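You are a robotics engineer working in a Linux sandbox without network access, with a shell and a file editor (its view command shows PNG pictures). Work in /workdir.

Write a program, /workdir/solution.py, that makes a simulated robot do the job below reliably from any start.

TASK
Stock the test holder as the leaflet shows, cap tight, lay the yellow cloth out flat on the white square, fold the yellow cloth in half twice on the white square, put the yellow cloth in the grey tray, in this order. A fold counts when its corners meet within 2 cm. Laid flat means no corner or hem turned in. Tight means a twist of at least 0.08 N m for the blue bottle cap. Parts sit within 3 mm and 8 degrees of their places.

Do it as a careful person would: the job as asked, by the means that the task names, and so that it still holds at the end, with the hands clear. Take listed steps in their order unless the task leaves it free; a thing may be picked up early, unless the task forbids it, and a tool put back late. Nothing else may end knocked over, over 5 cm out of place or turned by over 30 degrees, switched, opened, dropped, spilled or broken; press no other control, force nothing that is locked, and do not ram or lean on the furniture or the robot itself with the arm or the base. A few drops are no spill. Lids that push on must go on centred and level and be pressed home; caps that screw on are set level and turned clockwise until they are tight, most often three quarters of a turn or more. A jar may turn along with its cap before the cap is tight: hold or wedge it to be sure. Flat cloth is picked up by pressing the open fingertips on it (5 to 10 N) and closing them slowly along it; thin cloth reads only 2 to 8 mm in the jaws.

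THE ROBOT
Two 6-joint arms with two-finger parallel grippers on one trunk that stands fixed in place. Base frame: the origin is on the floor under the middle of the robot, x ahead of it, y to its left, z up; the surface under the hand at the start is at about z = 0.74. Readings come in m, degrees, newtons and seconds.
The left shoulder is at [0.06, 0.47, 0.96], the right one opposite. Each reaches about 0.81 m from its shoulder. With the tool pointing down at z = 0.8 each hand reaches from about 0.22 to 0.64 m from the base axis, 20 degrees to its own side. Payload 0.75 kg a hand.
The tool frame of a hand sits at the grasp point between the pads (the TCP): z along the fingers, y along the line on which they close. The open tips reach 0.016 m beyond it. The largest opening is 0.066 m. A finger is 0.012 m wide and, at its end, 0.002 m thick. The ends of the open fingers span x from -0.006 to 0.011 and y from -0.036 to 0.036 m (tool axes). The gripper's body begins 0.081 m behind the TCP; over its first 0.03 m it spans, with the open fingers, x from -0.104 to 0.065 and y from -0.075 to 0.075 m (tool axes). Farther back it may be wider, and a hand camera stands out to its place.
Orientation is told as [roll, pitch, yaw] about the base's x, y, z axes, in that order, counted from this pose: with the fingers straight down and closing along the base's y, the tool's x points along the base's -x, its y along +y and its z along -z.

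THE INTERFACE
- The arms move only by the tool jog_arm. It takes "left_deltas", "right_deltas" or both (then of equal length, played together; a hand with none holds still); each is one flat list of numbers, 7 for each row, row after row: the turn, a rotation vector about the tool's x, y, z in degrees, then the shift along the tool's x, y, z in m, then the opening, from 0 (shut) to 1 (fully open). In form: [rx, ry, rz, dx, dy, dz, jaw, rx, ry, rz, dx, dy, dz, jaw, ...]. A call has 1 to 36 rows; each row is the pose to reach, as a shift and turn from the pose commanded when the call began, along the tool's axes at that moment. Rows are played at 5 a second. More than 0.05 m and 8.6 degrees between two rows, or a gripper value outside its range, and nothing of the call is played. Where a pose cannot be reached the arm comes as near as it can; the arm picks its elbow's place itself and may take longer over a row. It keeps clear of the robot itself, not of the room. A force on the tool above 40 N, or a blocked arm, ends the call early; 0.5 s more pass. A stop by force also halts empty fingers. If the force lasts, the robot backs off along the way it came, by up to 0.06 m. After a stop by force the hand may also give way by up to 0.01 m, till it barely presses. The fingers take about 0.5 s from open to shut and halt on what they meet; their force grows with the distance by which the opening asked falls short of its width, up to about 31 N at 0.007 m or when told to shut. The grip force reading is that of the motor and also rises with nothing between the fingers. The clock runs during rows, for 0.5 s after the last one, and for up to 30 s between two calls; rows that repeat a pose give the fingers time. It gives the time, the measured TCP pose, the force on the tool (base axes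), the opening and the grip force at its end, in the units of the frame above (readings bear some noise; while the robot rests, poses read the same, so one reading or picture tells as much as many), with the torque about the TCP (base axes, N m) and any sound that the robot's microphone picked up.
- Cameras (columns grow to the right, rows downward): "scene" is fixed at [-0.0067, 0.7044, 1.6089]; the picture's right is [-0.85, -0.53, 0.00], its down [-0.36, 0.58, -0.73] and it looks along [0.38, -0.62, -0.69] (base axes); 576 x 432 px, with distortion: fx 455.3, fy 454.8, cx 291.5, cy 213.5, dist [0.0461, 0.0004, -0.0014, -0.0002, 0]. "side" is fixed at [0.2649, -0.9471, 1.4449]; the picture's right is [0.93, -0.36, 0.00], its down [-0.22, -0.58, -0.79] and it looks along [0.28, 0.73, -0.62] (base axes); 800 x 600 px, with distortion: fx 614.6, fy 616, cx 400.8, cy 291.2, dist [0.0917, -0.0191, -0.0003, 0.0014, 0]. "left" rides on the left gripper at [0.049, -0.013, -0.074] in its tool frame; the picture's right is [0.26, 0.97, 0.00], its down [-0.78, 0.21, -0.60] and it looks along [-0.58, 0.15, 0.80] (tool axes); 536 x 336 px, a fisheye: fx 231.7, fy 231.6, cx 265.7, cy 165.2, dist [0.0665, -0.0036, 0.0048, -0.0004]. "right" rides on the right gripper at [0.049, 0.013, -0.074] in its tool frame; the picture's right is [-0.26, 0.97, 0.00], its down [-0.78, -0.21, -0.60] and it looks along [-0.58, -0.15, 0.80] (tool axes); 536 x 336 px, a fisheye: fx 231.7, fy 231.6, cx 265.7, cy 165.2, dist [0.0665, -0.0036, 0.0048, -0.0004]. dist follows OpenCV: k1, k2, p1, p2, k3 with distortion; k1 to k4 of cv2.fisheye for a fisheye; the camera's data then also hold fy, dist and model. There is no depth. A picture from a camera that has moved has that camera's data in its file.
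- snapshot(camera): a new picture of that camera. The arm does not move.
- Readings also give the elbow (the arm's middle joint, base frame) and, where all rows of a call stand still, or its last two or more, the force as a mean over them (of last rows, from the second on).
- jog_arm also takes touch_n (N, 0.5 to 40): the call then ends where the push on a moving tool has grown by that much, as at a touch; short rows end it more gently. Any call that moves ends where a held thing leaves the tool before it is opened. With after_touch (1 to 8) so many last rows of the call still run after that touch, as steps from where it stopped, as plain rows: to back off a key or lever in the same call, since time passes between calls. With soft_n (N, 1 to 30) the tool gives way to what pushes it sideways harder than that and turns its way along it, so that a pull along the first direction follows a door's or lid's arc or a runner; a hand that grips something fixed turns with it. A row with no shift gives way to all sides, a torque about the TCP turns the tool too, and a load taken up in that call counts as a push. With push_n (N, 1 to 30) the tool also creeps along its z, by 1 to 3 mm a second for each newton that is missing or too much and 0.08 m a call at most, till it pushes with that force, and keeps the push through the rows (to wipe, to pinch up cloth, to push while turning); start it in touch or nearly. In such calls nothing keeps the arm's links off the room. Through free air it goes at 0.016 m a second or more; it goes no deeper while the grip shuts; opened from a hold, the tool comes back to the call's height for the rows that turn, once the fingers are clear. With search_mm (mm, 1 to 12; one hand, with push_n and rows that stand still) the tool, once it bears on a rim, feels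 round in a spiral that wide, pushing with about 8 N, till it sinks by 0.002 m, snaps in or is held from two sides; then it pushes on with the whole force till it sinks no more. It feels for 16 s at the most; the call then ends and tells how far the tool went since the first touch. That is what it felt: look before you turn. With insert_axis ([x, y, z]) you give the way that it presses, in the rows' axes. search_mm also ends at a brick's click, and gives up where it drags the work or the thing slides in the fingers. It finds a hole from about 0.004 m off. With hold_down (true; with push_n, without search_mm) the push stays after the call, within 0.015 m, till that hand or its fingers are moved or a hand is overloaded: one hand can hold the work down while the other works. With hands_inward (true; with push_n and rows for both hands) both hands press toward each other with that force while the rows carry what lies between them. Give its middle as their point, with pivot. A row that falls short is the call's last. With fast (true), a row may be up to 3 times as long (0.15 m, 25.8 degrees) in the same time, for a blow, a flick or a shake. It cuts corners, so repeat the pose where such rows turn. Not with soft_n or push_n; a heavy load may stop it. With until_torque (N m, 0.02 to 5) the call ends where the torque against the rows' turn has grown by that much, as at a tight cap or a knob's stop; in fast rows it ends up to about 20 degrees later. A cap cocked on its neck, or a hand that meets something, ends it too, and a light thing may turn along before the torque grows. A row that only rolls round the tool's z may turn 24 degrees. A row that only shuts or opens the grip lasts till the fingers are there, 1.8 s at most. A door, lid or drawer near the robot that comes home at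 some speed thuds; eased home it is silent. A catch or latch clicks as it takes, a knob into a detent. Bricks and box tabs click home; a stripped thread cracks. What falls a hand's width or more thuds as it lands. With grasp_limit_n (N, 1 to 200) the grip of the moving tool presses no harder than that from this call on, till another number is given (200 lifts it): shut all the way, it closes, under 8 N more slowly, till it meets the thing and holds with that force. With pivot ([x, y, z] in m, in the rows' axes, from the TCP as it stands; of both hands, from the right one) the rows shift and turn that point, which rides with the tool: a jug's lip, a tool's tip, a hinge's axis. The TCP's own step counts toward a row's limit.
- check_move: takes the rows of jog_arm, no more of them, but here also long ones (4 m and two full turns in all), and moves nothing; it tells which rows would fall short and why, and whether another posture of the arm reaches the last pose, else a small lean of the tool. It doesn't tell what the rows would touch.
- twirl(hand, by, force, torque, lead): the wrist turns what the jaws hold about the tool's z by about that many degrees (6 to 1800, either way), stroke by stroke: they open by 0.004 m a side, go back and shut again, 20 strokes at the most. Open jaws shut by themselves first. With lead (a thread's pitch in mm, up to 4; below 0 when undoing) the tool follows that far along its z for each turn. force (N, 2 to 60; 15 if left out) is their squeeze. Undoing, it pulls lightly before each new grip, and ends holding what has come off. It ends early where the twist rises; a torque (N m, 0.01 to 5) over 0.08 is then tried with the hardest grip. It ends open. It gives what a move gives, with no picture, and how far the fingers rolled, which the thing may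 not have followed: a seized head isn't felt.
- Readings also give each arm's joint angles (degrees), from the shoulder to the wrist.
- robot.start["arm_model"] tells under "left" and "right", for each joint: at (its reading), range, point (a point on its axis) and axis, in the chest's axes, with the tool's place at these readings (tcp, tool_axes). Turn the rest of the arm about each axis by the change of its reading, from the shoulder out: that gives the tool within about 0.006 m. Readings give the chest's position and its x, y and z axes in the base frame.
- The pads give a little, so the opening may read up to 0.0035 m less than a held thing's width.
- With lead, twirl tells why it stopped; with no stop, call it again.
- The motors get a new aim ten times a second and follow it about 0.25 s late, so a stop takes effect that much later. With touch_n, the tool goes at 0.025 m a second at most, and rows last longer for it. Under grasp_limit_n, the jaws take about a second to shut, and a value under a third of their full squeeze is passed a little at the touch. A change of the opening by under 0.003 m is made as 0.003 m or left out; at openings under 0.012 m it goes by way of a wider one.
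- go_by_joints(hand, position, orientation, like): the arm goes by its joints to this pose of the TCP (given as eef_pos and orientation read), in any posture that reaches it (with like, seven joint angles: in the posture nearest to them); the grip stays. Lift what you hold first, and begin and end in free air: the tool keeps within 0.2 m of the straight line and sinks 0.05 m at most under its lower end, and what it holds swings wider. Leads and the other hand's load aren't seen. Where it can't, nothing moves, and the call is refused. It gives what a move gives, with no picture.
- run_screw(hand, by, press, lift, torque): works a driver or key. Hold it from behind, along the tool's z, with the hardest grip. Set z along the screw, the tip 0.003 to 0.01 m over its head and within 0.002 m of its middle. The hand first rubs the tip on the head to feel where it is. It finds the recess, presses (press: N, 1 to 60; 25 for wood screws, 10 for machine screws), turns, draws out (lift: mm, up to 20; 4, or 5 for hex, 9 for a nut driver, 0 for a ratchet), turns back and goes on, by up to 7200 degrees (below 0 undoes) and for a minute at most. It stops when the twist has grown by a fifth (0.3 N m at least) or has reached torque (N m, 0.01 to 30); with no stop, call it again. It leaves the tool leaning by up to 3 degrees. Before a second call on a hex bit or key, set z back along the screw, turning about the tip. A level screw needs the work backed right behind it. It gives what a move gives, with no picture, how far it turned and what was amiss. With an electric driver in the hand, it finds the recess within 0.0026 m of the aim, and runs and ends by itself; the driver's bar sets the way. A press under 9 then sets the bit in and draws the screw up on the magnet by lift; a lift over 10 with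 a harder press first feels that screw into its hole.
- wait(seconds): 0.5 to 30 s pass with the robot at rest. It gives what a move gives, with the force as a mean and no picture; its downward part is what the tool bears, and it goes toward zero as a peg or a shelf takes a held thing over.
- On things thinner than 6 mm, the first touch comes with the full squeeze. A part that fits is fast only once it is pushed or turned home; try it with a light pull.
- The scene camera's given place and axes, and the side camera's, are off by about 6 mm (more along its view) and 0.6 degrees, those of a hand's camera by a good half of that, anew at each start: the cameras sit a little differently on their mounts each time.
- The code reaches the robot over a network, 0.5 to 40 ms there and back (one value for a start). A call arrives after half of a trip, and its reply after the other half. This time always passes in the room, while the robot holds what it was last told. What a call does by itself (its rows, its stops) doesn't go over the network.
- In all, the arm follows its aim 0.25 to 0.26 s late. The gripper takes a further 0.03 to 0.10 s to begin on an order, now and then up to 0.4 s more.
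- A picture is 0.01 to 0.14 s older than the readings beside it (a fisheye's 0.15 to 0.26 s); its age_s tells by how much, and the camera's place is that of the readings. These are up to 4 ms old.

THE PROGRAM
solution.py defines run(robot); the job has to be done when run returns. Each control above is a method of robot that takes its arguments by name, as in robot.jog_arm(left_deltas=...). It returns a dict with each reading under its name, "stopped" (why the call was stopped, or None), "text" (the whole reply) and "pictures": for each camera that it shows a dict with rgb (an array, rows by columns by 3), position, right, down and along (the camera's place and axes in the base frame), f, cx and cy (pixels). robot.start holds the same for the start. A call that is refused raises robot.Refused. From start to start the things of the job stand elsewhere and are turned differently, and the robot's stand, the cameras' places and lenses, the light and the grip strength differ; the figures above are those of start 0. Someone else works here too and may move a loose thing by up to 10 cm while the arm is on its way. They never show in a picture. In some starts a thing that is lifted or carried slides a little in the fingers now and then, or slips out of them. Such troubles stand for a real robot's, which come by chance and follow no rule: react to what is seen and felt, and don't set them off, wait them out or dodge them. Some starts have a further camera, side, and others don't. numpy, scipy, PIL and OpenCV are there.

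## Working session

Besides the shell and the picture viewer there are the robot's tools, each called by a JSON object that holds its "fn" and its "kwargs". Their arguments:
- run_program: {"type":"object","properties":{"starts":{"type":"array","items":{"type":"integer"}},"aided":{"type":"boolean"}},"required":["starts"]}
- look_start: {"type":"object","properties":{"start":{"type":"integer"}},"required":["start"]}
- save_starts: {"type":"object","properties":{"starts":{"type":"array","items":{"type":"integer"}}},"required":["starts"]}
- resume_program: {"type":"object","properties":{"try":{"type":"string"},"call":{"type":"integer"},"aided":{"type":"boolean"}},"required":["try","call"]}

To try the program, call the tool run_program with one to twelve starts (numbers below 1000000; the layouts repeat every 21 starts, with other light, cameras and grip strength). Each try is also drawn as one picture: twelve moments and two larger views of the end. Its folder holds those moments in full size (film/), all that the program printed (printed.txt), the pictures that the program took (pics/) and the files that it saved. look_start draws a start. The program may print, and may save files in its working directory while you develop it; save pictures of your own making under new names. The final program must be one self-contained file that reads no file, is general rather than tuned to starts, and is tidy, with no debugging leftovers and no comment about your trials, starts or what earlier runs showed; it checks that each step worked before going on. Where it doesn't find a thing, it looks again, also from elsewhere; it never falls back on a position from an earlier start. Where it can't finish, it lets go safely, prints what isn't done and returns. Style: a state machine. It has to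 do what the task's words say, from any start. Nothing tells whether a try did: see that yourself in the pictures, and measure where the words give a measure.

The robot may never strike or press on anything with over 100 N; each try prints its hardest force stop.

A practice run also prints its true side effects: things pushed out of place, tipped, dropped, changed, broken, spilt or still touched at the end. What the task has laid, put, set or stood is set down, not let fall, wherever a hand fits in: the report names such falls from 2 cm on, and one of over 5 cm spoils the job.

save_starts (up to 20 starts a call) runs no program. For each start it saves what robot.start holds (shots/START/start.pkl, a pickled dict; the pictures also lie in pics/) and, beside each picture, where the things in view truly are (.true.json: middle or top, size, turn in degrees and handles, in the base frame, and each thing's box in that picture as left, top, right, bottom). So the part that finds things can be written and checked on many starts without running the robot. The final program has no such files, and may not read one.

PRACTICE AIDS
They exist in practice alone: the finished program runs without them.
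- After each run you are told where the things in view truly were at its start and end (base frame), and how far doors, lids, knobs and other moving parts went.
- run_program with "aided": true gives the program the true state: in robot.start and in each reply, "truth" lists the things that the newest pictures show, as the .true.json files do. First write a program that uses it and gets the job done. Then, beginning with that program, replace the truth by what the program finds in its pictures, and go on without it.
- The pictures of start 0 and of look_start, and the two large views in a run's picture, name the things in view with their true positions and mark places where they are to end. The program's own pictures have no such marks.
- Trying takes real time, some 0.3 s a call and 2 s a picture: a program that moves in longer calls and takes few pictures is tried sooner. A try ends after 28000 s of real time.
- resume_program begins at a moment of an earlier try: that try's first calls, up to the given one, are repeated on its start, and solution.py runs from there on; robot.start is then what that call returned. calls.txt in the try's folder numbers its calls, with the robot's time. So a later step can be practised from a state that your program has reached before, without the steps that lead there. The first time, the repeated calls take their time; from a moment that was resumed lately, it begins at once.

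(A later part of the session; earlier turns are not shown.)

```bash
cd /workdir; cat src/i_cloth.py
```

```text
# ---------------------------------------------------------------- seeing the cloth

CLOTH_GRID = Grid([0.18, -0.72], [0.76, 0.54], 0.002)
CLOTH_SIDE = 0.25


def flat(heading):
    return toward(heading)[:2]


class Tip:
    """A pointed place of the cloth's outline, and how much it differs from a corner that lies flat."""

    def __init__(self, point, inward, oddness):
        self.point, self.inward, self.oddness = point, inward, oddness


class Outline:
    """The cloth as seen from above."""

    def __init__(self, views, z):
        grid = CLOTH_GRID
        yellow, seen = np.ones(grid.shape, np.float32), np.zeros(grid.shape, bool)
        for view in views:
            sees, rgb = grid.look(view, z)
            yellow[sees] = np.minimum(yellow[sees], likeness("cloth", rgb))
            seen |= sees
        patches, count = ndimage.label(ndimage.binary_opening((yellow > 0.5) & seen, np.ones((3, 3))))
        sizes = np.bincount(patches.ravel())[1:]
        if not count or sizes.max() * grid.cell ** 2 < 0.003:
            raise Moved("the cloth is not to be seen")
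        self.mask = ndimage.binary_fill_holes(ndimage.binary_closing(patches == 1 + sizes.argmax(), iterations=2))
        self.whole = seen[ndimage.binary_dilation(self.mask, iterations=2)].mean() > 0.998
        self.measure()

    def measure(self):
        grid = CLOTH_GRID
        self.share, self.centre = self.mask.sum() * (grid.cell / CLOTH_SIDE) ** 2, grid.xy[self.mask].mean(0)
        self.inside = (ndimage.distance_transform_edt(self.mask) - ndimage.distance_transform_edt(~self.mask)) * grid.cell
        border = max(cv2.findContours(self.mask.astype(np.uint8), cv2.RETR_EXTERNAL, cv2.CHAIN_APPROX_NONE)[0], key=len)
        self.border = border[:, 0] * grid.cell + grid.low
        self.box = cv2.boxPoints(cv2.minAreaRect(self.border.astype(np.float32))).astype(float)
        self.sides = norm(self.box[1:3] - self.box[:2]) + grid.cell
        self.gaps = norm(self.box[:, None] - self.border).min(1)
        self.tips = self.find_tips()
        self.corners = np.array([self.corner(self.axis_near(0) + turn) for turn in (45, 135, 225, 315)])
        self.hem_lengths = norm(self.corners - np.roll(self.corners, 1, 0))

    def depth_at(self, X):
        return CLOTH_GRID.read(self.inside + 1, X) - 1

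    def reach(self, point, heading):
        """How far the cloth goes on from a point."""
        steps = np.arange(0.0, 0.4, 0.001)
        return steps[np.argmax(self.depth_at(point + steps[:, None] * flat(heading)) < 0)]

    def axis_near(self, heading):
        """The heading along a side of the cloth that comes nearest to a given one."""
        return heading + wrap(4 * (heading_of(self.box[1] - self.box[0]) - heading)) / 4

    def widths(self, heading):
        """The cloth's length along a heading, near its one side, in the middle and near its other side."""
        spots = [self.centre + flat(heading + side) * max(self.reach(self.centre, heading + side) - 0.025, 0) * abs(side) / 90
                 for side in (90, 0, -90)]
        return np.array([self.reach(spot, heading) + self.reach(spot, heading + 180) for spot in spots])

    def corner(self, heading):
        return self.border[np.argmax(self.border @ flat(heading))]

    def lies_flat(self, leniency):
        """Whether four whole hems show. Some leniency, up to 1, lets a slight skew pass, or the very tip of a corner that stands up."""
        depths = self.depth_at(np.linspace(self.corners, np.roll(self.corners, 1, 0), 30)[2:-2])
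        return (self.share > 1.005 - 0.028 * leniency and self.hem_lengths.min() > 0.238 - 0.007 * leniency
                and -0.015 - 0.007 * leniency < depths.min() and depths.max() < 0.0125 + 0.004 * leniency)

    def is_open(self):
        """Whether no more is amiss than some wrinkles."""
        return self.lies_flat(2.8) and abs(self.axis_near(0)) < 25

    def slack(self):
        """For each corner, how much a pull on it may straighten the cloth."""
        diagonals, short = norm(self.corners - np.roll(self.corners, 2, 0)), np.maximum(0.246 - self.hem_lengths, 0)
        blunt = [ramp(min(self.tips, key=lambda tip: norm(tip.point - corner)).oddness, 0.5, 1.0) for corner in self.corners]
        return (np.roll(diagonals, 1) - diagonals + short + np.roll(short, -1)) / 2 - 0.012 * np.array(blunt)

    def folds(self, leniency):
        """How many times the cloth is neatly folded in half: 0 if it lies flat, None if it is in disorder."""
        widths = np.array([self.widths(self.axis_near(0) + turn) for turn in (0, 90)])
        halved = widths.mean(1) < 0.75 * CLOTH_SIDE
        if not halved.any():
            return 0 if self.lies_flat(leniency) else None
        least, most = np.where(halved, 0.113, 0.238), np.where(halved, 0.147 if halved.all() else 0.137, 0.27)
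        square = self.gaps.max() < (0.022 if halved.all() else 0.017)
        return int(halved.sum()) if square and np.all((least < widths.min(1)) & (widths.max(1) < most)) else None

    def is_quarter(self):
        """Whether the cloth has kept the size and, roughly, the shape of a quarter."""
        return 0.2 < self.share < 0.32 and self.sides.max() < 0.165

    def midway(self, point, heading):
        """The middle of the cloth on a line through a point."""
        return point + flat(heading) * (self.reach(point, heading) - self.reach(point, heading + 180)) / 2

    def find_tips(self):
        lengths = np.r_[0, np.cumsum(norm(np.diff(self.border, axis=0)))]
        border = np.stack([np.interp(np.arange(0, lengths[-1], 0.002), lengths, column) for column in self.border.T], 1)
        smooth, angles = ndimage.gaussian_filter1d(border, 1.0, axis=0, mode="wrap"), []
        for reach in (26, 13):
            back, ahead = (unit(np.roll(smooth, k, 0) - smooth) for k in (reach, -reach))
            inward = unit(back + ahead)
            angles.append(np.where(self.depth_at(smooth + 0.008 * inward) > 0.002,
                                   np.degrees(np.arccos(np.clip(np.sum(back * ahead, 1), -1, 1))), 180))
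        sharpest = (angles[1] == ndimage.minimum_filter1d(angles[1], 25, mode="wrap")) & (angles[1] < 150)
        return [Tip(border[k], inward[k], (abs(angles[0][k] - 93) + abs(angles[1][k] - 96)) / 40) for k in np.flatnonzero(sharpest)]

    def spot_near(self, point, closing, opening):
        """The place nearest to a point where both fingertips, closing along a heading, come down on cloth."""
        spots = CLOTH_GRID.xy[self.mask]
        spots = spots[norm(spots - point) < 0.08]
        half = flat(closing) * opening / 2
        good = np.minimum(self.depth_at(spots + half), self.depth_at(spots - half)) > 0.009
        return spots[good][np.argmin(norm(spots[good] - point))] if good.any() else None

    def hems(self, tried):
        """Pairs of tips that may be the ends of one hem, with a cost for each, the likeliest first.
        Tips at the places that have been tried count as less likely."""
        pairs = []
        for first, second in itertools.combinations(self.tips, 2):
            span = second.point - first.point
            across = (self.border - first.point) @ unit([-span[1], span[0]])
            beyond = min(across.max(), -across.min())
            length = (norm(span) - CLOTH_SIDE) / (0.02 if norm(span) > CLOTH_SIDE else 0.1 - 0.08 * self.share)
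            again = sum(norm(tip.point - xy) < 0.06 for tip in (first, second) for xy in tried) * (0.3 + 0.9 * ramp(self.share, 0.9, 0.7))
            if norm(span) > 0.12:
                pairs.append((min(first.oddness, 2) + min(second.oddness, 2) + abs(length) + beyond / 0.02 + again, first, second))
        return sorted(pairs, key=lambda pair: pair[0])


# ---------------------------------------------------------------- handling the cloth

class Pinch:
    """Where a hand takes the cloth; its fingers close across the heading. `inward` leads to more of the cloth."""

    def __init__(self, hands, arm, spot, heading, inward, least_lean=-40):
        self.hands, self.arm, self.spot, self.heading, self.least_lean = hands, arm, spot, heading, least_lean
        self.inward = at_height(unit(inward), 0.0)
        self.cost, self.pose = hands.pose(arm, hands.point(spot), heading, True, least_lean)
        if self.pose and hands.place.clearance([self.pose], hands.OPENING, cloth=False)[0] < 0.004:
            self.cost, self.pose = np.inf, None

    def move_to_edge(self, inset):
        """Look at the edge of the cloth from just above, and move the pinch so that the lowest corners of the
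        fingertips come down that far inside."""
        edge, across = self.hands.edge(self.hands.place.look(self.arm), self.spot, self.inward, 0.025), self.pose[1][:, 0]
        corner = -np.sign(across[2]) * across @ self.inward * self.hands.TIP_WIDTH / 2
        shift = self.inward * (0.0 if edge is None else np.clip(edge + inset - corner, -0.012, 0.012))
        self.spot, self.pose = self.spot + shift[:2], (self.pose[0] + shift, self.pose[1])


class EdgePinch:
    """Takes all layers at an edge. One fingertip holds them down, while the other, a little lower, scrapes
    over the bench from outside and pushes them up into a ridge."""

    OUTSIDE, INSIDE, DROP, MOST_TILT, PUSH, DRAG = 0.005, 0.026, 0.0015, 14.0, 5.0, 4.5

    def __init__(self, hands, arm, edge, inward, side, least_lean=-40):
        self.hands, self.arm, self.least_lean = hands, arm, least_lean
        self.spot, self.inward, self.span = edge + flat(inward) * self.INSIDE, toward(inward), self.OUTSIDE + self.INSIDE
        self.heading, self.sense = inward + side, -np.sign(side)
        self.cost, self.shut = hands.pose(arm, self.middle, self.heading, True, least_lean, self.tilt_at(0.0))
        if self.shut and (arm.joints_for(*self.pose, margin=1.0) is None
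                          or hands.place.clearance([self.pose], self.span, cloth=False)[0] < 0.004):
            self.cost, self.shut = np.inf, None

    @property
    def middle(self):
        return self.hands.point(self.spot, self.DROP / 2)

    @property
    def pose(self):
        return self.shut and self.pose_at(self.span)

    def tilt_at(self, opening):
        return self.sense * min(np.degrees(np.arctan2(self.DROP, opening + 0.002)), self.MOST_TILT)

    def pose_at(self, opening):
        (p, R), T = self.shut, rotation(toward(self.heading) * np.radians(self.tilt_at(opening) - self.tilt_at(0.0)))
        return self.middle + T @ (p - self.middle) - self.inward * opening / 2, T @ R

    def push_at(self, opening, drag):
        return self.arm.command_to_push(self.arm.joints_for(*self.pose_at(opening), margin=-9.0), self.inward * drag - UP * self.PUSH)

    def shift(self, vector):
        self.spot, self.shut = self.spot + vector[:2], (self.shut[0] + vector, self.shut[1])

    def move_to_edge(self, outward, inset):
        """Look from just above, and move the pinch to the edge, at some distance from the corner that lies in a direction."""
        view, hem = self.hands.place.look(self.arm), self.spot - self.inward[:2] * self.INSIDE
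        side = self.hands.edge(view, hem + self.inward[:2] * 0.02 + outward[:2] * inset, -outward, 0.015)
        self.shift(-outward * (side or 0.0))
        self.shift(self.inward * (self.hands.edge(view, hem - outward[:2] * (0.004 + (side or 0.0)), self.inward, 0.015) or 0.0))


class FoldPinch(EdgePinch):
    """Takes all layers at a fold, which is thicker than a hem and spreads when it is pressed."""

    OUTSIDE, INSIDE, DROP = 0.012, 0.028, 0.003


class Hands:
    """Handles cloth, with one hand or with both side by side."""

    OPENING, PUSH, THINNEST, SINGLE = 0.046, 4.0, 0.001, 0.0027
    TIP, TIP_WIDTH = np.array([0.004, 0.0, 0.016]), 0.0085

    def __init__(self, place):
        self.place = place

    def point(self, xy, height=0.0):
        return at_height(xy, self.place.bench + height)

    def pose(self, arm, tip, heading, level, least_lean=-40, tilt=0.0):
        """The cost and the pose that bring the fingertips to a point, closing across a heading. If `level`, the
        hand leans toward that heading, so that the line between them has no other tilt than the given one."""
        best, way = (np.inf, None), heading if level else arm.heading_to(tip)
        steepest = 55 + 29 * ramp(tip[2] - self.place.bench, 0.03, 0.12)
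        for lean in np.arange(steepest, least_lean if level else max(least_lean, 0), -2):
            R = tool_axes(way, lean, heading - way)
            if max(R[2, 0], abs(R[2, 1])) > np.sin(np.radians(steepest - 14)) and steepest < 70:
                continue
            R = rotation(toward(heading) * np.radians(tilt)) @ R
            p = tip - R @ self.TIP + UP * (abs(R[2, 0]) * self.TIP_WIDTH / 2 + self.floor(arm))
            q = arm.joints_for(p, R)
            cost = np.inf if q is None else arm.strain(q) + (lean / 45) ** 2 + 0.2 - 0.9 * R[:, 2] @ toward(arm.heading_to(tip))
            if cost < best[0]:
                best = cost, (p, R)
        return best

    @staticmethod
    def floor(arm):
        """How much higher than reckoned a hand meets the bench, going by its last pinches of a single layer."""
        return np.median(arm.touches[-3:]) if arm.touches else 0.0

    def tip(self, arm):
        p, R = arm.pose
        return p + R @ self.TIP

    def edge(self, view, point, inward, reach):
        """How far inward from a point a picture shows the cloth to begin, or None if no edge shows within reach."""
        steps, edges = np.arange(-reach, reach, 0.0005), []
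        for aside in np.linspace(-0.008, 0.008, 5):
            X = self.point(point, 0.001) + steps[:, None] * inward + aside * np.cross(UP, inward)
            pixels = view.pixels(X)
            seen = view.sees(X, pixels)
            first = np.argmax(seen & (likeness("cloth", view.colours(pixels)) > 0.5))
            edges += [steps[first]] * bool(first > 1 and seen[first - 2])
        note("edge", np.array(edges) * 1e3)
        return np.median(edges) if edges else None

    def pinches(self, arm, outline, point, heading):
        """The ways to pinch the cloth near a point, the best first; it is best with the given heading."""
        ways = []
        for change in (0, 22, -22, 45, -45, 68, -68, 90):
            spot = outline.spot_near(point, heading + change + 90, self.OPENING)
            for flip in (0, 180) if spot is not None else ():
                ways.append(Pinch(self, arm, spot, heading + change + flip, spot - point))
                ways[-1].cost += abs(change) / 25 + (norm(spot - point) - self.OPENING / 2 - 0.01) / 0.02
        return sorted((pinch for pinch in ways if pinch.pose), key=lambda pinch: pinch.cost)

    def pairs(self, options, gap):
        """Those pairs of pinches that leave a gap between the arms, the best first."""
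        return [pair for pair in sorted(options, key=lambda pair: pair[0].cost + pair[1].cost) if pair[0].pose and pair[1].pose
                and Arm.gap_to(*self.place.arms, *(pinch.arm.joints_for(*pinch.pose, margin=0.0) for pinch in pair)) > gap]
< truncated lines 276-641 >
...inward
        poses, goals = {pinch.arm: pinch.pose for pinch in self.pinches}, self.poses_at((self.end, 0.0, 1.0), self.taut)
        hands.hover(poses, 0.004)
        hands.shift(poses, UP * 0.003, step=0.015)
        play({arm: [arm.command_to_push(arm.joints_for(*pose, margin=-9.0), -UP * self.PUSH)] for arm, pose in poses.items()})
        note("pressed", *[(hands.tip(pinch.arm) - hands.point(pinch.spot)) * 1e3 for pinch in self.pinches])
        aims = dict(goals)
        for _ in range(4):
            hands.shift(aims, 0.0, step=0.01, force=-UP * self.PUSH - inward * self.DRAG)
            shorts = {arm: at_height((p - arm.pose[0])[:2], 0.0) for arm, (p, _) in goals.items()}
            note("short", *[short * 1e3 for short in shorts.values()])
            if max(-short @ inward for short in shorts.values()) < 0.004 * len(poses):
                break
            aims = {arm: (p + 0.6 * shorts[arm], R) for arm, (p, R) in aims.items()}
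        hands.lead(self.ways([(self.end, 0.02, 1.0), (self.end, 0.06, 1.0)], self.taut)[0], step=0.025)


class Spreading:
    """Chooses the steps that lead to a flat cloth on the square. It is opened up at a home where both hands reach
    it well, slid from there to its aim, and straightened by short pulls on its corners."""

    MOST_SLIDES, MOST_STRAIGHTENINGS = 9, 4

    def __init__(self, hands):
        self.hands, self.tried = hands, []
        self.slides = self.straightenings = 0
        self.just_laid = False
        square = hands.place.square.origin[:2]
        for share in np.linspace(0, 1, 5):
            self.aim = square - [0.02 * share, 0.006 + 0.016 * share]
            if hands.pose(hands.place.arms[1], hands.point(self.aim - [0.0, 0.1]), 90, True)[1]:
                break
        self.home = np.array([min(square[0] + 0.015, 0.45), min(self.aim[1] - 0.06, 0.04)])

    @property
    def leniency(self):
        return min(self.straightenings / 3, 1.0)

    def slide(self, outline):
        if not outline.is_open() or self.slides >= self.MOST_SLIDES or self.straightenings >= self.MOST_STRAIGHTENINGS:
            return None
        gains = np.zeros(4)
        if norm(outline.centre - self.aim) < 0.035 and not outline.lies_flat(self.leniency):
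            self.straightenings += 1
            gains = outline.slack() / 0.004 - [3 * any(norm(corner - xy) < 0.05 for xy in self.tried[:1]) for corner in outline.corners]
        with contextlib.suppress(NoWay):
            return Slide.by_corner(self.hands, outline, self.aim, gains)

    def pull(self, outline):
        if self.just_laid and outline.share > 0.72 and abs(outline.axis_near(0)) < 20:
            with contextlib.suppress(NoWay):
                return Slide.by_far_hem(self.hands, outline, self.aim)

    def lay(self, outline):
        """The likeliest way to lay the cloth out by one of its hems; toward the robot is better than away from it."""
        best = np.inf, None
        for cost, *tips in outline.hems(self.tried)[:5] if norm(outline.centre - self.home) < 0.13 or outline.share > 0.6 else ():
            if cost > min(best[0] - 1, 7):
                break
            with contextlib.suppress(Failed):
                lay = Lay.plan(self.hands, outline, tips, self.home)
                best = min(best, (cost + 0.4 * lay.cost + 1.8 * lay.away * ramp(outline.share, 0.4, 0.7), lay), key=lambda option: option[0])
        return best[1]

    def fetch(self, outline):
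        """A way to bring the cloth home: it is lifted off the tray, or drawn over the bench."""
        middle = self.home if norm(outline.centre - self.home) > 0.05 else self.home + [0.0, 0.08]
        if np.abs(self.hands.place.tray.own(self.hands.point(outline.centre))[:2]).max() < Tray.HALF + 0.03:
            return Lift.plan(self.hands, outline, middle)
        return Tow.plan(self.hands, outline, middle, self.tried)

    def step(self, outline):
        """Do the next step. Gives where the cloth should then be."""
        course = self.pull(outline) or self.slide(outline) or self.lay(outline) or self.fetch(outline)
        note(course=course)
        self.slides += 1
        if not isinstance(course, Slide):
            self.slides = self.straightenings = 0
        self.just_laid = isinstance(course, Lay) and not course.away
        self.tried += [pinch.spot for pinch in course.pinches]
        course.run()
        self.tried = [self.hands.tip(pinch.arm)[:2] for pinch in course.pinches]
        return course.middle


class FirstFold(Course):
    """Lifts the cloth along its middle, so that its halves hang together, turns it in the air and lays it down
    toward the right, where the fold can then be reached."""

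    HANG = CLOTH_SIDE / 2 - Hands.OPENING / 2
    INSET, SPREAD, SHIFT = 0.0045, 0.004, -0.003

    def __init__(self, hands, pinches, turn, edge, spare):
        super().__init__(hands, pinches, turn)
        self.way = flat(-90)
        self.end, self.middle = edge - self.way * hands.OPENING / 2, edge - self.way * CLOTH_SIDE / 4
        start, shares = self.end - self.way * (self.HANG + spare), np.linspace(0, 1, 2 + int(abs(turn) / 20))
        self.rise = [(self.here, 0.03, 0.0)] + [(self.here + (start - self.here) * share, self.HANG + 0.045, share) for share in shares]
        self.fall = [(start + self.way * 0.005, self.HANG + 0.025, 1.0), (self.end - self.way * 0.02, 0.024, 1.0), (self.end, 0.01, 1.0)]
        self.leave = [(self.end + self.way * ahead, height, 1.0) for ahead, height in ((0.01, 0.01), (0.024, 0.01), (0.024, 0.06))]
        self.rate(self.rise + self.fall + self.leave)

    def is_level(self, pinch, height, share):
        """A hand that draws the cloth toward its shoulder may lean that way."""
        return height < 0.035 and (share == 0 or self.way @ flat(pinch.arm.heading_to(self.end)) > -0.6)

    @classmethod
    def plan(cls, hands, outline):
        (x, y), along, choices = hands.place.square.origin[:2], outline.axis_near(0), []
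        for arm, side, flips, least_lean in zip(hands.place.arms, (along + 90, along - 90), ((180, 0), (180,)), (-40, 32)):
            spot = outline.midway(outline.centre + flat(side) * (outline.reach(outline.centre, side) - 0.025), along) + flat(along) * cls.SHIFT
            spot = spot + flat(side) * (outline.reach(spot, side) - 0.008)
            choices.append([Pinch(hands, arm, spot, side + change + flip, -flat(side), least_lean) for change in (0, 8, -8, 16, -16) for flip in flips])
            for pinch in choices[-1]:
                pinch.cost += abs(wrap(2 * (pinch.heading - side))) / 24
        pairs = sorted(itertools.product(*choices), key=lambda pair: pair[0].cost + pair[1].cost)[:4]
        ideal = np.clip(0.03, y - Square.HALF + 0.008, y)
        return cls.best((cls(hands, pair, -90 - along, np.array([min(x - 0.005, 0.465), ideal - over]), spare)
                         for over, spare in ((0.0, 0.06), (-0.012, 0.06), (-0.022, 0.06), (0.0, 0.04), (0.01, 0.04), (0.01, 0.025), (0.02, 0.025), (0.03, 0.02))
                         for pair in pairs), "fold the cloth", 1)

    def run(self):
        hands, poses = self.hands, {pinch.arm: pinch.pose for pinch in self.pinches}
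        hands.hover(poses, hands.OPENING)
        hands.shift(poses, UP * 0.025)
        for pinch in self.pinches:
            pinch.move_to_edge(self.INSET)
        hands.grasp(self.pinches, retry=False)
        width = norm(self.pinches[0].spot - self.pinches[1].spot) + self.SPREAD
        self.follow(self.rise, width, 0.02, rest=3)
        self.follow(self.fall, width, 0.018)
        hands.lead(self.ways(self.leave[:1], width)[0], opening=0.02)
        hands.lead(self.ways(self.leave[1:], width)[0], step=0.012)


class SecondFold(Course):
    """Takes the near end of the strip by its corners and brings it over to the far end. Where that is out of
    reach, the near end is first lifted straight up, which draws the far end nearer."""

    INSETS, SPREAD, AHEAD, RELEASE, TWO_LAYERS = (0.009, 0.02), 0.002, 0.022, 0.012, 0.00145

    def __init__(self, hands, pinches, along, length, draw, leaning):
        super().__init__(hands, pinches, 0.0)
        self.way, self.leaning = flat(along), leaning
        near = self.here - self.way * EdgePinch.INSIDE
        far, height = near + self.way * (length - draw), 0.03 + 1.3 * draw
        self.middle = far - self.way * CLOTH_SIDE / 4
        self.rise = [(self.here, 0.02, 0.0), (near + self.way * (0.01 if draw else 0.04), height, 0.0),
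                     (far - self.way * 0.15, max(0.085, 0.8 * height), 0.0), (far - self.way * 0.1, 0.085, 1.0)]
        self.land_at(far + self.way * 0.1 * draw)
        self.rate(self.rise + self.fall + self.leave)
        self.land_at(far)

    def is_level(self, pinch, height, share):
        return not (share and self.leaning and pinch is self.pinches[1])

    def land_at(self, hem):
        self.hem, end = hem, hem - self.way * self.AHEAD
        self.fall = [(end - self.way * 0.018, 0.036, 1.0), (end, self.RELEASE, 1.0)]
        self.leave = [(end + self.way * 0.012, self.RELEASE, 1.0), (end + self.way * 0.012, 0.06, 1.0)]

    @classmethod
    def plan(cls, hands, outline):
        along, choices = outline.axis_near(0), []
        for arm, side, inset, ways in zip(hands.place.arms, (along + 90, along - 90), cls.INSETS, (((90, -40), (-90, 16)), ((90, 32), (90, 37), (90, 42)))):
            spot = outline.centre + flat(along + 180) * (outline.reach(outline.centre, along + 180) - 0.025)
            spot = spot + flat(side) * (outline.reach(spot, side) - inset)
            edge = spot + flat(along + 180) * outline.reach(spot, along + 180)
            choices.append([])
            for change, way in itertools.product((0, -7, 7), ways):
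                choices[-1].append(EdgePinch(hands, arm, edge, along + change, *way))
                choices[-1][-1].cost += abs(change) / 7
        pairs = hands.pairs(itertools.product(*choices), 0.0)[:6]
        return cls.best((cls(hands, pair, along, outline.widths(along)[1], draw, leaning)
                         for draw, leaning in [(0.0, False)] + [(draw, True) for draw in np.arange(0.0, 0.125, 0.02)]
                         for pair in pairs), "fold the cloth again", 1)

    def find_far_corner(self, width):
        """Look where the open corner of the far end lies, and aim for it."""
        hands, way = self.hands, at_height(self.way, 0.0)
        left = np.cross(UP, way)
        view, corner = hands.place.look(self.pinches[0].arm), self.hem + left[:2] * (width / 2 + self.INSETS[0])
        short = hands.edge(view, corner - left[:2] * 0.025, -way, 0.03) or 0.0
        inside = hands.edge(view, corner - way[:2] * (short + 0.02), -left, 0.02) or 0.0
        note("far corner", corner * 1e3, short * 1e3, inside * 1e3)
        planned = self.hem
        for share in (1.0, 0.7, 0.4, 0.0):
            self.land_at(planned - (way[:2] * short + left[:2] * inside) * share)
            if self.ways(self.fall + self.leave, width)[0]:
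                return

    def run(self):
        hands, poses = self.hands, {pinch.arm: pinch.pose for pinch in self.pinches}
        hands.hover(poses, self.pinches[0].span)
        hands.shift(poses, UP * 0.025)
        for pinch, inset, sense in zip(self.pinches, self.INSETS, (1, -1)):
            pinch.move_to_edge(sense * np.cross(UP, pinch.inward), inset)
        hands.scrape(self.pinches, (self.TWO_LAYERS, hands.THINNEST))
        width = norm(self.pinches[0].spot - self.pinches[1].spot) + self.SPREAD
        self.follow(self.rise, width, 0.016)
        self.find_far_corner(width)
        self.follow(self.fall, width, 0.012)
        hands.lead(self.ways(self.leave[:1], width)[0], step=0.004, opening=0.028)
        hands.lead(self.ways(self.leave[1:], width)[0], step=0.015)


class Stow(Course):
    """Draws the folded cloth into the tray by the corner where its layers are joined. It follows as a trailer
    does, and swings in from the robot's side, away from the holder, till it lies along the tray's diagonal."""

    INSET, TRAIL, LEAD, OPENING = 0.015, 0.11, 0.065, 0.02

    def __init__(self, hands, pinch, outward, heading):
        super().__init__(hands, [pinch], wrap(heading - outward))
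        self.middle = hands.place.tray.origin[:2]
        end, facing = self.middle + flat(heading - 10) * self.LEAD, outward
        run = norm(end - self.here)
        guides = [self.here, self.here + flat(outward + 15) * 0.28 * run, end - flat(heading + 20) * min(0.23, 0.6 * run), end]
        path = [sum(w * guide for w, guide in zip(((1 - t) ** 3, 3 * t * (1 - t) ** 2, 3 * t * t * (1 - t), t ** 3), guides))
                for t in np.linspace(0, 1, 15)]
        self.carry, self.trail = [(self.here, 0.02, 0.0)], [(self.here - flat(outward) * self.LEAD, outward)]
        for before, xy in zip(path, path[1:]):
            facing += wrap(heading_of(xy - before) - facing) * (1 - np.exp(-norm(xy - before) / self.TRAIL))
            height = 0.036 + 0.018 * ramp(norm(xy - end), 0.3, 0.22) * ramp(norm(xy - end), 0.03, 0.1)
            self.carry.append((xy, height, (facing - outward) / self.turn))
            self.trail.append((xy - flat(facing) * self.LEAD, facing))
        share = self.carry.pop()[2]
        self.carry.append((end, 0.02, share))
        self.leave = [(end, 0.02, share), (end, 0.07, share)]
        self.rate(self.carry + self.leave)

    def is_level(self, pinch, height, share):
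        return height < 0.01

    def facing_at(self, centre):
        """Which way the joined corner points if the cloth has been left behind with its middle at some place."""
        return min(self.trail, key=lambda stage: norm(stage[0] - centre))[1]

    @classmethod
    def plan(cls, hands, outline, earlier):
        arm, along = hands.place.arms[1], outline.axis_near(135 + (earlier.facing_at(outline.centre) if earlier else -120))
        heading = wrap(4 * heading_of(hands.place.tray.axes[:, 0])) / 4 - 45
        spot = outline.centre + flat(along + 180) * (outline.reach(outline.centre, along + 180) - FoldPinch.INSIDE)
        spot = spot + flat(along - 90) * (outline.reach(spot, along - 90) - cls.INSET)
        spot = spot + flat(along + 180) * (outline.reach(spot, along + 180) - FoldPinch.INSIDE)
        pinches = [FoldPinch(hands, arm, spot - flat(inward) * FoldPinch.INSIDE, inward, side)
                   for inward in along + np.array([0, -15, -30]) for side in (90, -90)]
        return cls.best((cls(hands, pinch, along - 135, heading) for pinch in pinches if pinch.pose), "reach the tray", 1)

    def run(self):
        hands, pinch = self.hands, self.pinches[0]
        hands.hover({pinch.arm: pinch.pose}, pinch.span)
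        hands.scrape(self.pinches, (hands.THINNEST,))
        self.follow(self.carry, 0.0, 0.016)
        hands.lead(self.ways(self.leave[:1], 0.0)[0], opening=self.OPENING, rest=3)
        hands.lead(self.ways(self.leave[1:], 0.0)[0], step=0.015)
```

```bash
cd /workdir; sed -n 274,645p src/i_cloth.py
```

```text
        return [pair for pair in sorted(options, key=lambda pair: pair[0].cost + pair[1].cost) if pair[0].pose and pair[1].pose
                and Arm.gap_to(*self.place.arms, *(pinch.arm.joints_for(*pinch.pose, margin=0.0) for pinch in pair)) > gap]

    def approach(self, poses, opening):
        """Take each hand to a pose, whichever has to go first."""
        for attempt in range(4):
            try:
                for arm in list(poses)[::(-1) ** attempt]:
                    self.place.travel(arm, poses[arm], opening=opening)
                return
            except Blocked:
                if attempt == 3:
                    raise
                if attempt > 0:
                    self.place.park_both()

    def hover(self, poses, opening):
        """Take the hands over their poses; a hand that has none keeps away."""
        if len(poses) == 1:
            self.place.park(self.place.other(*poses))
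        self.approach({arm: (p + UP * 0.06, R) for arm, (p, R) in poses.items()}, opening)

    def lead(self, ways, **options):
        """Lead the hands through their poses, and on to the last even if the cloth slips."""
        while not move(ways, **options):
            for arm in ways:
                arm.check_stop()
            arm, way = next(iter(ways.items()))
            nearest = int(np.argmin([norm(p - arm.pose[0]) for p, _ in way]))
            note("lead stopped", arm.stopped, [(a.opening, a.squeeze) for a in ways])
            ways = {arm: way[nearest:] for arm, way in ways.items()}

    def shift(self, poses, vector, **options):
        self.lead({arm: [(p + vector, R)] for arm, (p, R) in poses.items()}, **options)

    def close_on(self, poses, pushes):
        """Come down on the cloth and close the fingers slowly. `pushes` gives an arm's commands for some openings."""
        self.shift(poses, UP * 0.014, step=0.015)
        rows = {arm: arm.commands_for([arm.joints_for(p + UP * 0.003, R, margin=-9.0)] * 3) + pushes(arm, [arm.opening]) * 3
                for arm, (p, R) in poses.items()}
        while True:
            count = 1 + int(max(arm.opening for arm in poses) / 0.004)
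            if play({arm: rows.pop(arm, []) + pushes(arm, np.r_[np.linspace(arm.opening, 0.0, count)[1:], 0.0]) for arm in poses}, 0.0, count):
                return
            note("closing stopped", [(arm.stopped, arm.opening) for arm in poses])
            for arm in poses:
                arm.check_stop()
                arm.jaw = arm.opening / arm.MAX_OPENING

    def nip(self, poses, opening):
        """Press the open fingertips on the cloth, close them along it and lift them a little."""
        self.close_on(poses, lambda arm, openings: [arm.command_to_push(arm.joints_for(*poses[arm], margin=-9.0), -UP * self.PUSH)] * len(openings))
        heights = {arm: self.tip(arm)[2] - abs(R[2, 0]) * self.TIP_WIDTH / 2 - self.place.bench for arm, (_, R) in poses.items()}
        self.shift(poses, UP * 0.012, step=0.006, rest=2)
        for arm, height in heights.items():
            if arm.opening < self.SINGLE:
                arm.touches.append(np.clip(height - 0.002, -0.012, 0.004))
        note("took", opening, [(arm.hand[0], arm.opening) for arm in poses])

    def scrape(self, pinches, thinnest):
        """Take the cloth by its edge and lift it a little. The fingers let go if they feel less than expected."""
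        of = {pinch.arm: pinch for pinch in pinches}
        self.close_on({arm: pinch.pose for arm, pinch in of.items()},
                      lambda arm, openings: [of[arm].push_at(opening, of[arm].DRAG * (opening < arm.opening)) for opening in openings])
        note("shut", *[(self.tip(arm) - self.point(pinch.spot)) * 1e3 for arm, pinch in of.items()])
        self.shift({arm: pinch.shut for arm, pinch in of.items()}, UP * 0.012, step=0.006, rest=2)
        note("scraped", [(arm.hand[0], arm.opening) for arm in of])
        if any(arm.opening < least for arm, least in zip(of, thinnest)):
            self.shift({arm: pinch.shut for arm, pinch in of.items()}, UP * 0.008, rest=3, opening=0.028)
            self.shift({arm: pinch.shut for arm, pinch in of.items()}, UP * 0.06, step=0.015)
            raise Moved("the fingers did not get hold of the cloth's edge")

    def take(self, pinches, retry):
        self.hover({pinch.arm: pinch.pose for pinch in pinches}, self.OPENING)
        self.grasp(pinches, retry)

    def grasp(self, pinches, retry):
        """Pinch the cloth up with each hand; one that comes up empty may try again with a wider span."""
        poses = {pinch.arm: pinch.pose for pinch in pinches}
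        self.nip(poses, self.OPENING)
        for pinch in pinches if retry else ():
            arm, (p, R) = pinch.arm, pinch.pose
            if arm.opening < self.THINNEST and arm.joints_for(p + pinch.inward * 0.01, R) is not None:
                arm.move([(p + UP * 0.03, R)])
                arm.grip(self.OPENING + 0.012)
                self.nip({arm: (p + pinch.inward * 0.01, R)}, self.OPENING + 0.012)
        if min(arm.opening for arm in poses) < self.THINNEST:
            self.open_out(poses)
            raise Moved("the fingers did not get hold of the cloth")

    def open_out(self, poses):
        """Open the fingertips lightly pressed down, which flattens what they pinched."""
        self.shift(poses, UP * -0.006, step=0.005)
        self.shift(poses, UP * -0.006, rest=6, opening=self.OPENING + 0.003)
        self.lead({arm: [(p + UP * height, R) for height in (0.015, 0.06)] for arm, (p, R) in poses.items()}, step=0.02)

    def stretch(self):
        """Draw the hands apart until the cloth between them is taut. Gives their distance."""
        left, right = arms = self.place.arms
        poses, span = [arm.pose for arm in arms], self.tip(left) - self.tip(right)
        for more in np.arange(0.016, 0.33 - norm(span), 0.016):
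            self.lead({arm: [(p + unit(span) * more * share, R)] for arm, (p, R), share in zip(arms, poses, (0.5, -0.5))})
            short = norm(span) + more - norm(self.tip(left) - self.tip(right))
            if short > 0.011 or min(left.opening, right.opening) < self.THINNEST:
                break
        note("stretch", round(norm(span), 3), round(norm(self.tip(left) - self.tip(right)), 3), left.opening, right.opening)
        return norm(self.tip(left) - self.tip(right))

    def look(self, centre, z=0.003):
        """The cloth's outline, seen from both sides if it can be."""
        place, views, stands = self.place, [], {}
        for arm in place.arms:
            side = np.sign(arm.chain.shoulder[1])
            way = np.array([centre[0] - 0.08, centre[1] + 0.19 * side, 0.0]) - at_height(arm.chain.shoulder, 0.0)
            if norm(way) < 0.66:
                stands[arm] = at_height(arm.chain.shoulder + unit(way) * np.clip(norm(way), 0.28, 0.52), place.bench + 0.28)
            else:
                place.park(arm)
        for lean in (8, 32):
            self.approach({arm: (p, tool_axes(heading_of(centre - p[:2]) - 12 * np.sign(arm.chain.shoulder[1]), lean))
                           for arm, p in stands.items()}, Arm.MAX_OPENING)
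            views += [place.look(arm) for arm in stands]
        note(views=views)
        return Outline(views, place.bench + z)

    def find(self, spots, z):
        """The cloth's whole outline, looked for at one place after another."""
        for spot in spots:
            with contextlib.suppress(Moved):
                outline = self.look(spot, z)
                return outline if outline.whole else self.look(outline.centre, z)
        raise Moved("the cloth is not to be seen")


class Course:
    """A way to take the cloth with one hand or two, carry it, and lay it down so that it trails behind them.

    A station is the point between the hands, its height, and the share of the turn that they have made.
    """

    OPENING = Hands.OPENING

    def __init__(self, hands, pinches, turn):
        self.hands, self.pinches, self.turn = hands, pinches, turn
        self.here = np.mean([pinch.spot for pinch in pinches], 0)
        self.width = 2 * norm(pinches[0].spot - self.here)
        self.cost = sum(pinch.cost for pinch in pinches) + abs(turn) / 100

    def is_level(self, pinch, height, share):
        return height < 0.035

    def ways(self, stations, width):
        """Each hand's poses at some stations, and the cost of the worst of them."""
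        hands, ways, worst = self.hands, {pinch.arm: [] for pinch in self.pinches}, 0.0
        for (xy, height, share), pinch in itertools.product(stations, self.pinches):
            aside = about("z", self.turn * share) @ at_height(unit(pinch.spot - self.here), 0.0) * width / 2
            cost, pose = hands.pose(pinch.arm, hands.point(xy, height) + aside, pinch.heading + self.turn * share,
                                    self.is_level(pinch, height, share), pinch.least_lean)
            if pose is None:
                return None, np.inf
            ways[pinch.arm].append(pose)
            worst = max(worst, cost)
        return ways, worst

    def works(self, ways, starts):
        """Whether the hands can go through their poses, clear of things and of each other."""
        if not ways or min(self.hands.place.clearance(way, self.OPENING, cloth=False).min() for way in ways.values()) < 0.002:
            return False
        counts = np.max([arm.rows_needed(way, 0.05, starts[arm]) for arm, way in ways.items()], axis=0)
        paths = [arm.path_through(way, counts, starts[arm]) for arm, way in ways.items()]
        if any(path is None for path in paths):
            return False
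        return len(ways) == 1 or min(Arm.gap_to(*ways, *pair) for pair in zip(*paths)) > 0.006

    def rate(self, stations, width=None):
        """Add the cost of going through some stations; it is endless where that cannot be done."""
        ways, cost = self.ways([(self.here, 0.001, 0.0)] + stations, width or self.width) if self.cost < np.inf else (None, 0)
        self.cost += cost if self.works(ways, {pinch.arm: pinch.pose for pinch in self.pinches}) else np.inf

    def follow(self, stations, width, step, rest=0):
        self.hands.lead(self.ways(stations, width)[0], step=step, rest=rest)
        note(*["slipped"] * int(min(pinch.arm.opening for pinch in self.pinches) < self.hands.THINNEST))

    def poses_at(self, station, width):
        return {arm: way[0] for arm, way in self.ways([station], width)[0].items()}

    @staticmethod
    def best(courses, what, most=4):
        """The cheapest of the first few courses that can be run."""
        usable = list(itertools.islice((course for course in courses if course.cost < np.inf), most))
        if not usable:
            raise NoWay(f"the hands find no way to {what}")
        return min(usable, key=lambda course: course.cost)


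class Draw(Course):
    """Draws the cloth by its edge along a heading to a point. The strip beyond the fingers hangs down, so they
    stay above it and land with a step back: then it is not turned under."""

    BACK_STEP = 0.025

    def landing(self, edge, heading):
        self.way = flat(heading)
        self.touch = edge - self.way * self.hands.OPENING / 2
        return [(self.touch + self.way * self.BACK_STEP, 0.03, 1.0), (self.touch, 0.003, 1.0)]

    def let_go(self, width):
        self.hands.open_out(self.poses_at((self.touch, 0.0, 1.0), width))


class Tow(Draw):
    """Draws the cloth over the bench by one tip, which also pulls it out to its length."""

    def __init__(self, hands, pinch, end):
        heading = heading_of(end - pinch.spot)
        super().__init__(hands, [pinch], np.clip(wrap(heading + 180 - heading_of(pinch.inward)), -45, 45))
        self.middle = end - flat(heading) * 0.14
        landing = self.landing(end, heading)
        run = self.touch - self.here
        self.stations = [(self.here, 0.04, 0.0), (self.here + 0.45 * run, np.clip(norm(run) / 2, 0.04, 0.1), 0.5)] + landing
        self.rate(self.stations)

    @classmethod
    def plan(cls, hands, outline, goal, tried):
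        way, options = unit(goal - outline.centre), []
        for arm, tip in itertools.product(hands.place.arms, outline.tips):
            end = goal + way * 0.15
            end = end - flat(arm.heading_to(end)) * max(arm.distance_to(end) - 0.66, 0)
            gain = min((tip.point - outline.centre) @ way, 0.1) + 0.5 * (end - goal) @ way
            cost = 0.3 * tip.oddness - gain / 0.02 + 2 * sum(norm(tip.point - xy) < 0.04 for xy in tried)
            if arm.distance_to(tip.point) < 0.74 and (end - tip.point) @ way > 0.06:
                options += [(cost + pinch.cost, pinch, end) for pinch in hands.pinches(arm, outline, tip.point, heading_of(tip.inward) + 90)[:4]]
        return cls.best((cls(hands, pinch, end) for _, pinch, end in sorted(options, key=lambda option: option[0])), "get at the cloth", 1)

    def run(self):
        self.hands.take(self.pinches, retry=True)
        self.follow(self.stations, 0.0, 0.03)
        self.let_go(0.0)


class Lay(Draw):
    """Lifts the cloth by two tips, stretches it between the hands, and lays it down toward the robot or away from it."""

    HEIGHT = 0.27

    def __init__(self, hands, outline, pinches, home):
        span = pinches[0].spot - pinches[1].spot
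        super().__init__(hands, pinches, wrap(90 - heading_of(span)))
        self.away = (outline.centre - self.here) @ flat(-self.turn) < 0
        heading, self.middle = (0, home) if self.away else (180, np.array([hands.place.square.origin[0] - 0.055, home[1]]))
        aloft = home - [0.02, 0.0]
        self.rise = [(self.here, 0.05, 0.0), (0.7 * self.here + 0.3 * aloft, 0.16, 0.3), (aloft, self.HEIGHT - 0.02, 1.0)]
        landing = self.landing(self.middle + flat(heading) * CLOTH_SIDE / 2, heading)
        for run in (0.26, 0.24, 0.23, 0.22, 0.21):
            start = self.touch - self.way * run
            start[0] = np.clip(start[0], 0.26, 0.61)
            self.fall = [(start, self.HEIGHT, 1.0), (start + self.way * 0.015, 0.205, 1.0)] + landing
            if self.ways(self.fall, max(self.width, 0.2))[0]:
                break
        self.rate(self.rise + self.fall, max(self.width, 0.2))

    @classmethod
    def plan(cls, hands, outline, tips, home):
        options = []
        for ends in (tips, tips[::-1]):
            along = heading_of(ends[0].point - ends[1].point)
            if abs(wrap(90 - along)) < 125:
                options += itertools.product(*(hands.pinches(arm, outline, tip.point, along)[:5] for arm, tip in zip(hands.place.arms, ends)))
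        return cls.best((cls(hands, outline, pair, home) for pair in hands.pairs(options, 0.028)[:10]), "lay the cloth down", 1)

    def run(self):
        hands = self.hands
        hands.take(self.pinches, retry=True)
        self.follow(self.rise, self.width, 0.035)
        width = hands.stretch() + 0.002
        if not self.works(self.ways(self.fall, width)[0], {arm: arm.pose for arm in hands.place.arms}):
            width = max(self.width, 0.2)
        self.follow(self.fall[:-1], width, 0.028)
        self.follow(self.fall[-1:], width, 0.01)
        self.let_go(width)


class Lift(Course):
    """Lifts the heaped cloth clear of everything and sets it down elsewhere."""

    def __init__(self, hands, pinch, middle):
        super().__init__(hands, [pinch], 0.0)
        self.middle, arm = middle, pinch.arm
        over = [xy - flat(arm.heading_to(xy)) * max(arm.distance_to(xy) - 0.6, 0) for xy in (self.here, middle)]
        self.stations = [(self.here, 0.1, 0.0), (over[0], 0.3, 0.0), (over[1], 0.3, 0.0), (middle, 0.04, 0.0)]
        self.rate(self.stations)

    @classmethod
    def plan(cls, hands, outline, middle):
        pinches = [pinch for arm in hands.place.arms for pinch in hands.pinches(arm, outline, outline.centre, arm.heading_to(outline.centre))]
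        return cls.best((cls(hands, pinch, middle) for pinch in sorted(pinches, key=lambda pinch: pinch.cost)), "lift the cloth", 1)

    def run(self):
        self.hands.take(self.pinches, retry=False)
        self.follow(self.stations, 0.0, 0.03)
        self.hands.lead(self.ways([(self.middle, 0.1, 0.0)], 0.0)[0], step=0.012, opening=Arm.MAX_OPENING)


class Slide(Course):
    """Presses the shut fingertips on the open cloth and draws it along."""

    INSIDE, PUSH, DRAG, TRAIL = 0.02, 3.5, 3.0, 0.22
    HALF_DIAGONAL = CLOTH_SIDE / np.sqrt(2)

    def __init__(self, hands, pinches, end, turn, middle):
        super().__init__(hands, pinches, turn)
        self.end, self.middle = end, middle
        self.taut = self.width and np.clip(0.227, self.width + 0.004, self.width + 0.02)
        self.rate([(end, 0.0, 1.0), (end, 0.02, 1.0), (end, 0.06, 1.0)], self.taut)

    @classmethod
    def between(cls, hands, spot, end, *outcome):
        arm = min(hands.place.arms, key=lambda arm: max(arm.distance_to(spot), arm.distance_to(end)))
        for heading in arm.heading_to((spot + end) / 2) + np.array([0, 30, -30]):
            yield cls(hands, [Pinch(hands, arm, spot, heading, spot - end)], end, *outcome)

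    @classmethod
    def by_far_hem(cls, hands, outline, aim):
        """Both hands draw the cloth away from the robot, which unrolls a near hem that is turned under."""
        ahead, corners = outline.axis_near(0), outline.corners[[0, 3]]
        spots = [corner - flat(ahead + side) * cls.INSIDE for corner, side in zip(corners, (45, -45))]
        here, turn = np.mean(spots, 0), wrap(90 - heading_of(corners[0] - corners[1]))
        behind = np.array([cls.HALF_DIAGONAL - cls.INSIDE, 0.0]) / np.sqrt(2)
        wanted = aim + [0.01, -0.01] + behind - here

        def courses():
            for run, share in itertools.product(np.arange(np.clip(wanted[0], 0.075, 0.125), 0.04, -0.015), (1.0, 0.5, 0.0)):
                end = here + [run, np.clip(wanted[1], -0.35 * run, 0.35 * run) * share]
                pinches = [Pinch(hands, arm, spot, arm.heading_to(spot + (end - here) / 2), here - end) for arm, spot in zip(hands.place.arms, spots)]
                yield cls(hands, pinches, end, turn, end - behind)

        return cls.best(courses(), "draw the cloth out", 1)

    @classmethod
    def options(cls, corner, outward, aim):
        """The slides by a corner, each with a cost for what it leaves to be done. The cloth swings in as a trailer does."""
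        spot = corner - flat(outward) * cls.INSIDE
        for swerve, run in itertools.product(np.arange(-24, 25, 4), np.arange(0.018, 0.2, 0.005)):
            turn = swerve - 2 * np.degrees(np.arctan(np.tan(np.radians(swerve / 2)) * np.exp(-run / cls.TRAIL)))
            end, diagonals = spot + run * flat(outward + swerve), np.array([flat(outward + turn + side) for side in (0, 90)])
            middle = end - diagonals[0] * (cls.HALF_DIAGONAL - cls.INSIDE)
            short, long = np.sort(np.abs(diagonals @ (aim - middle)))
            cost = short / 0.01 + 3 * ramp(long, 0.003, 0.025) + (long + run) / 0.1 + abs(wrap(4 * (outward + turn - 45))) / 12
            yield cost + abs(swerve) / 20, spot, end, turn, middle, middle + cls.HALF_DIAGONAL * np.vstack([diagonals, -diagonals])

    @classmethod
    def by_corner(cls, hands, outline, aim, gains):
        """Bring the open cloth toward an aim; `gains` tells how much each corner is preferred."""
        place, options = hands.place, []
        for corner, opposite, gain in zip(outline.corners, np.roll(outline.corners, 2, 0), gains):
            options += [(cost - gain, *rest) for cost, *rest in cls.options(corner, heading_of(corner - opposite), aim)]

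        def courses():
            for _, spot, end, turn, middle, corners in sorted(options, key=lambda option: option[0]):
                hems = hands.point(np.linspace(corners, np.roll(corners, 1, 0), 8), 0.008)
                if (any(max(arm.distance_to(spot), arm.distance_to(end)) < 0.72 for arm in place.arms)
                        and place.room_at(hems, cloth=False).min() > 0 and place.square.own(hems)[..., 0].min() > -Square.HALF - 0.04):
                    yield from cls.between(hands, spot, end, turn, middle)

        return cls.best(itertools.islice(courses(), 150), "slide the cloth", 1)

    def run(self):
        hands, inward = self.hands, self.pinches[0].inward
        poses, goals = {pinch.arm: pinch.pose for pinch in self.pinches}, self.poses_at((self.end, 0.0, 1.0), self.taut)
        hands.hover(poses, 0.004)
        hands.shift(poses, UP * 0.003, step=0.015)
        play({arm: [arm.command_to_push(arm.joints_for(*pose, margin=-9.0), -UP * self.PUSH)] for arm, pose in poses.items()})
```

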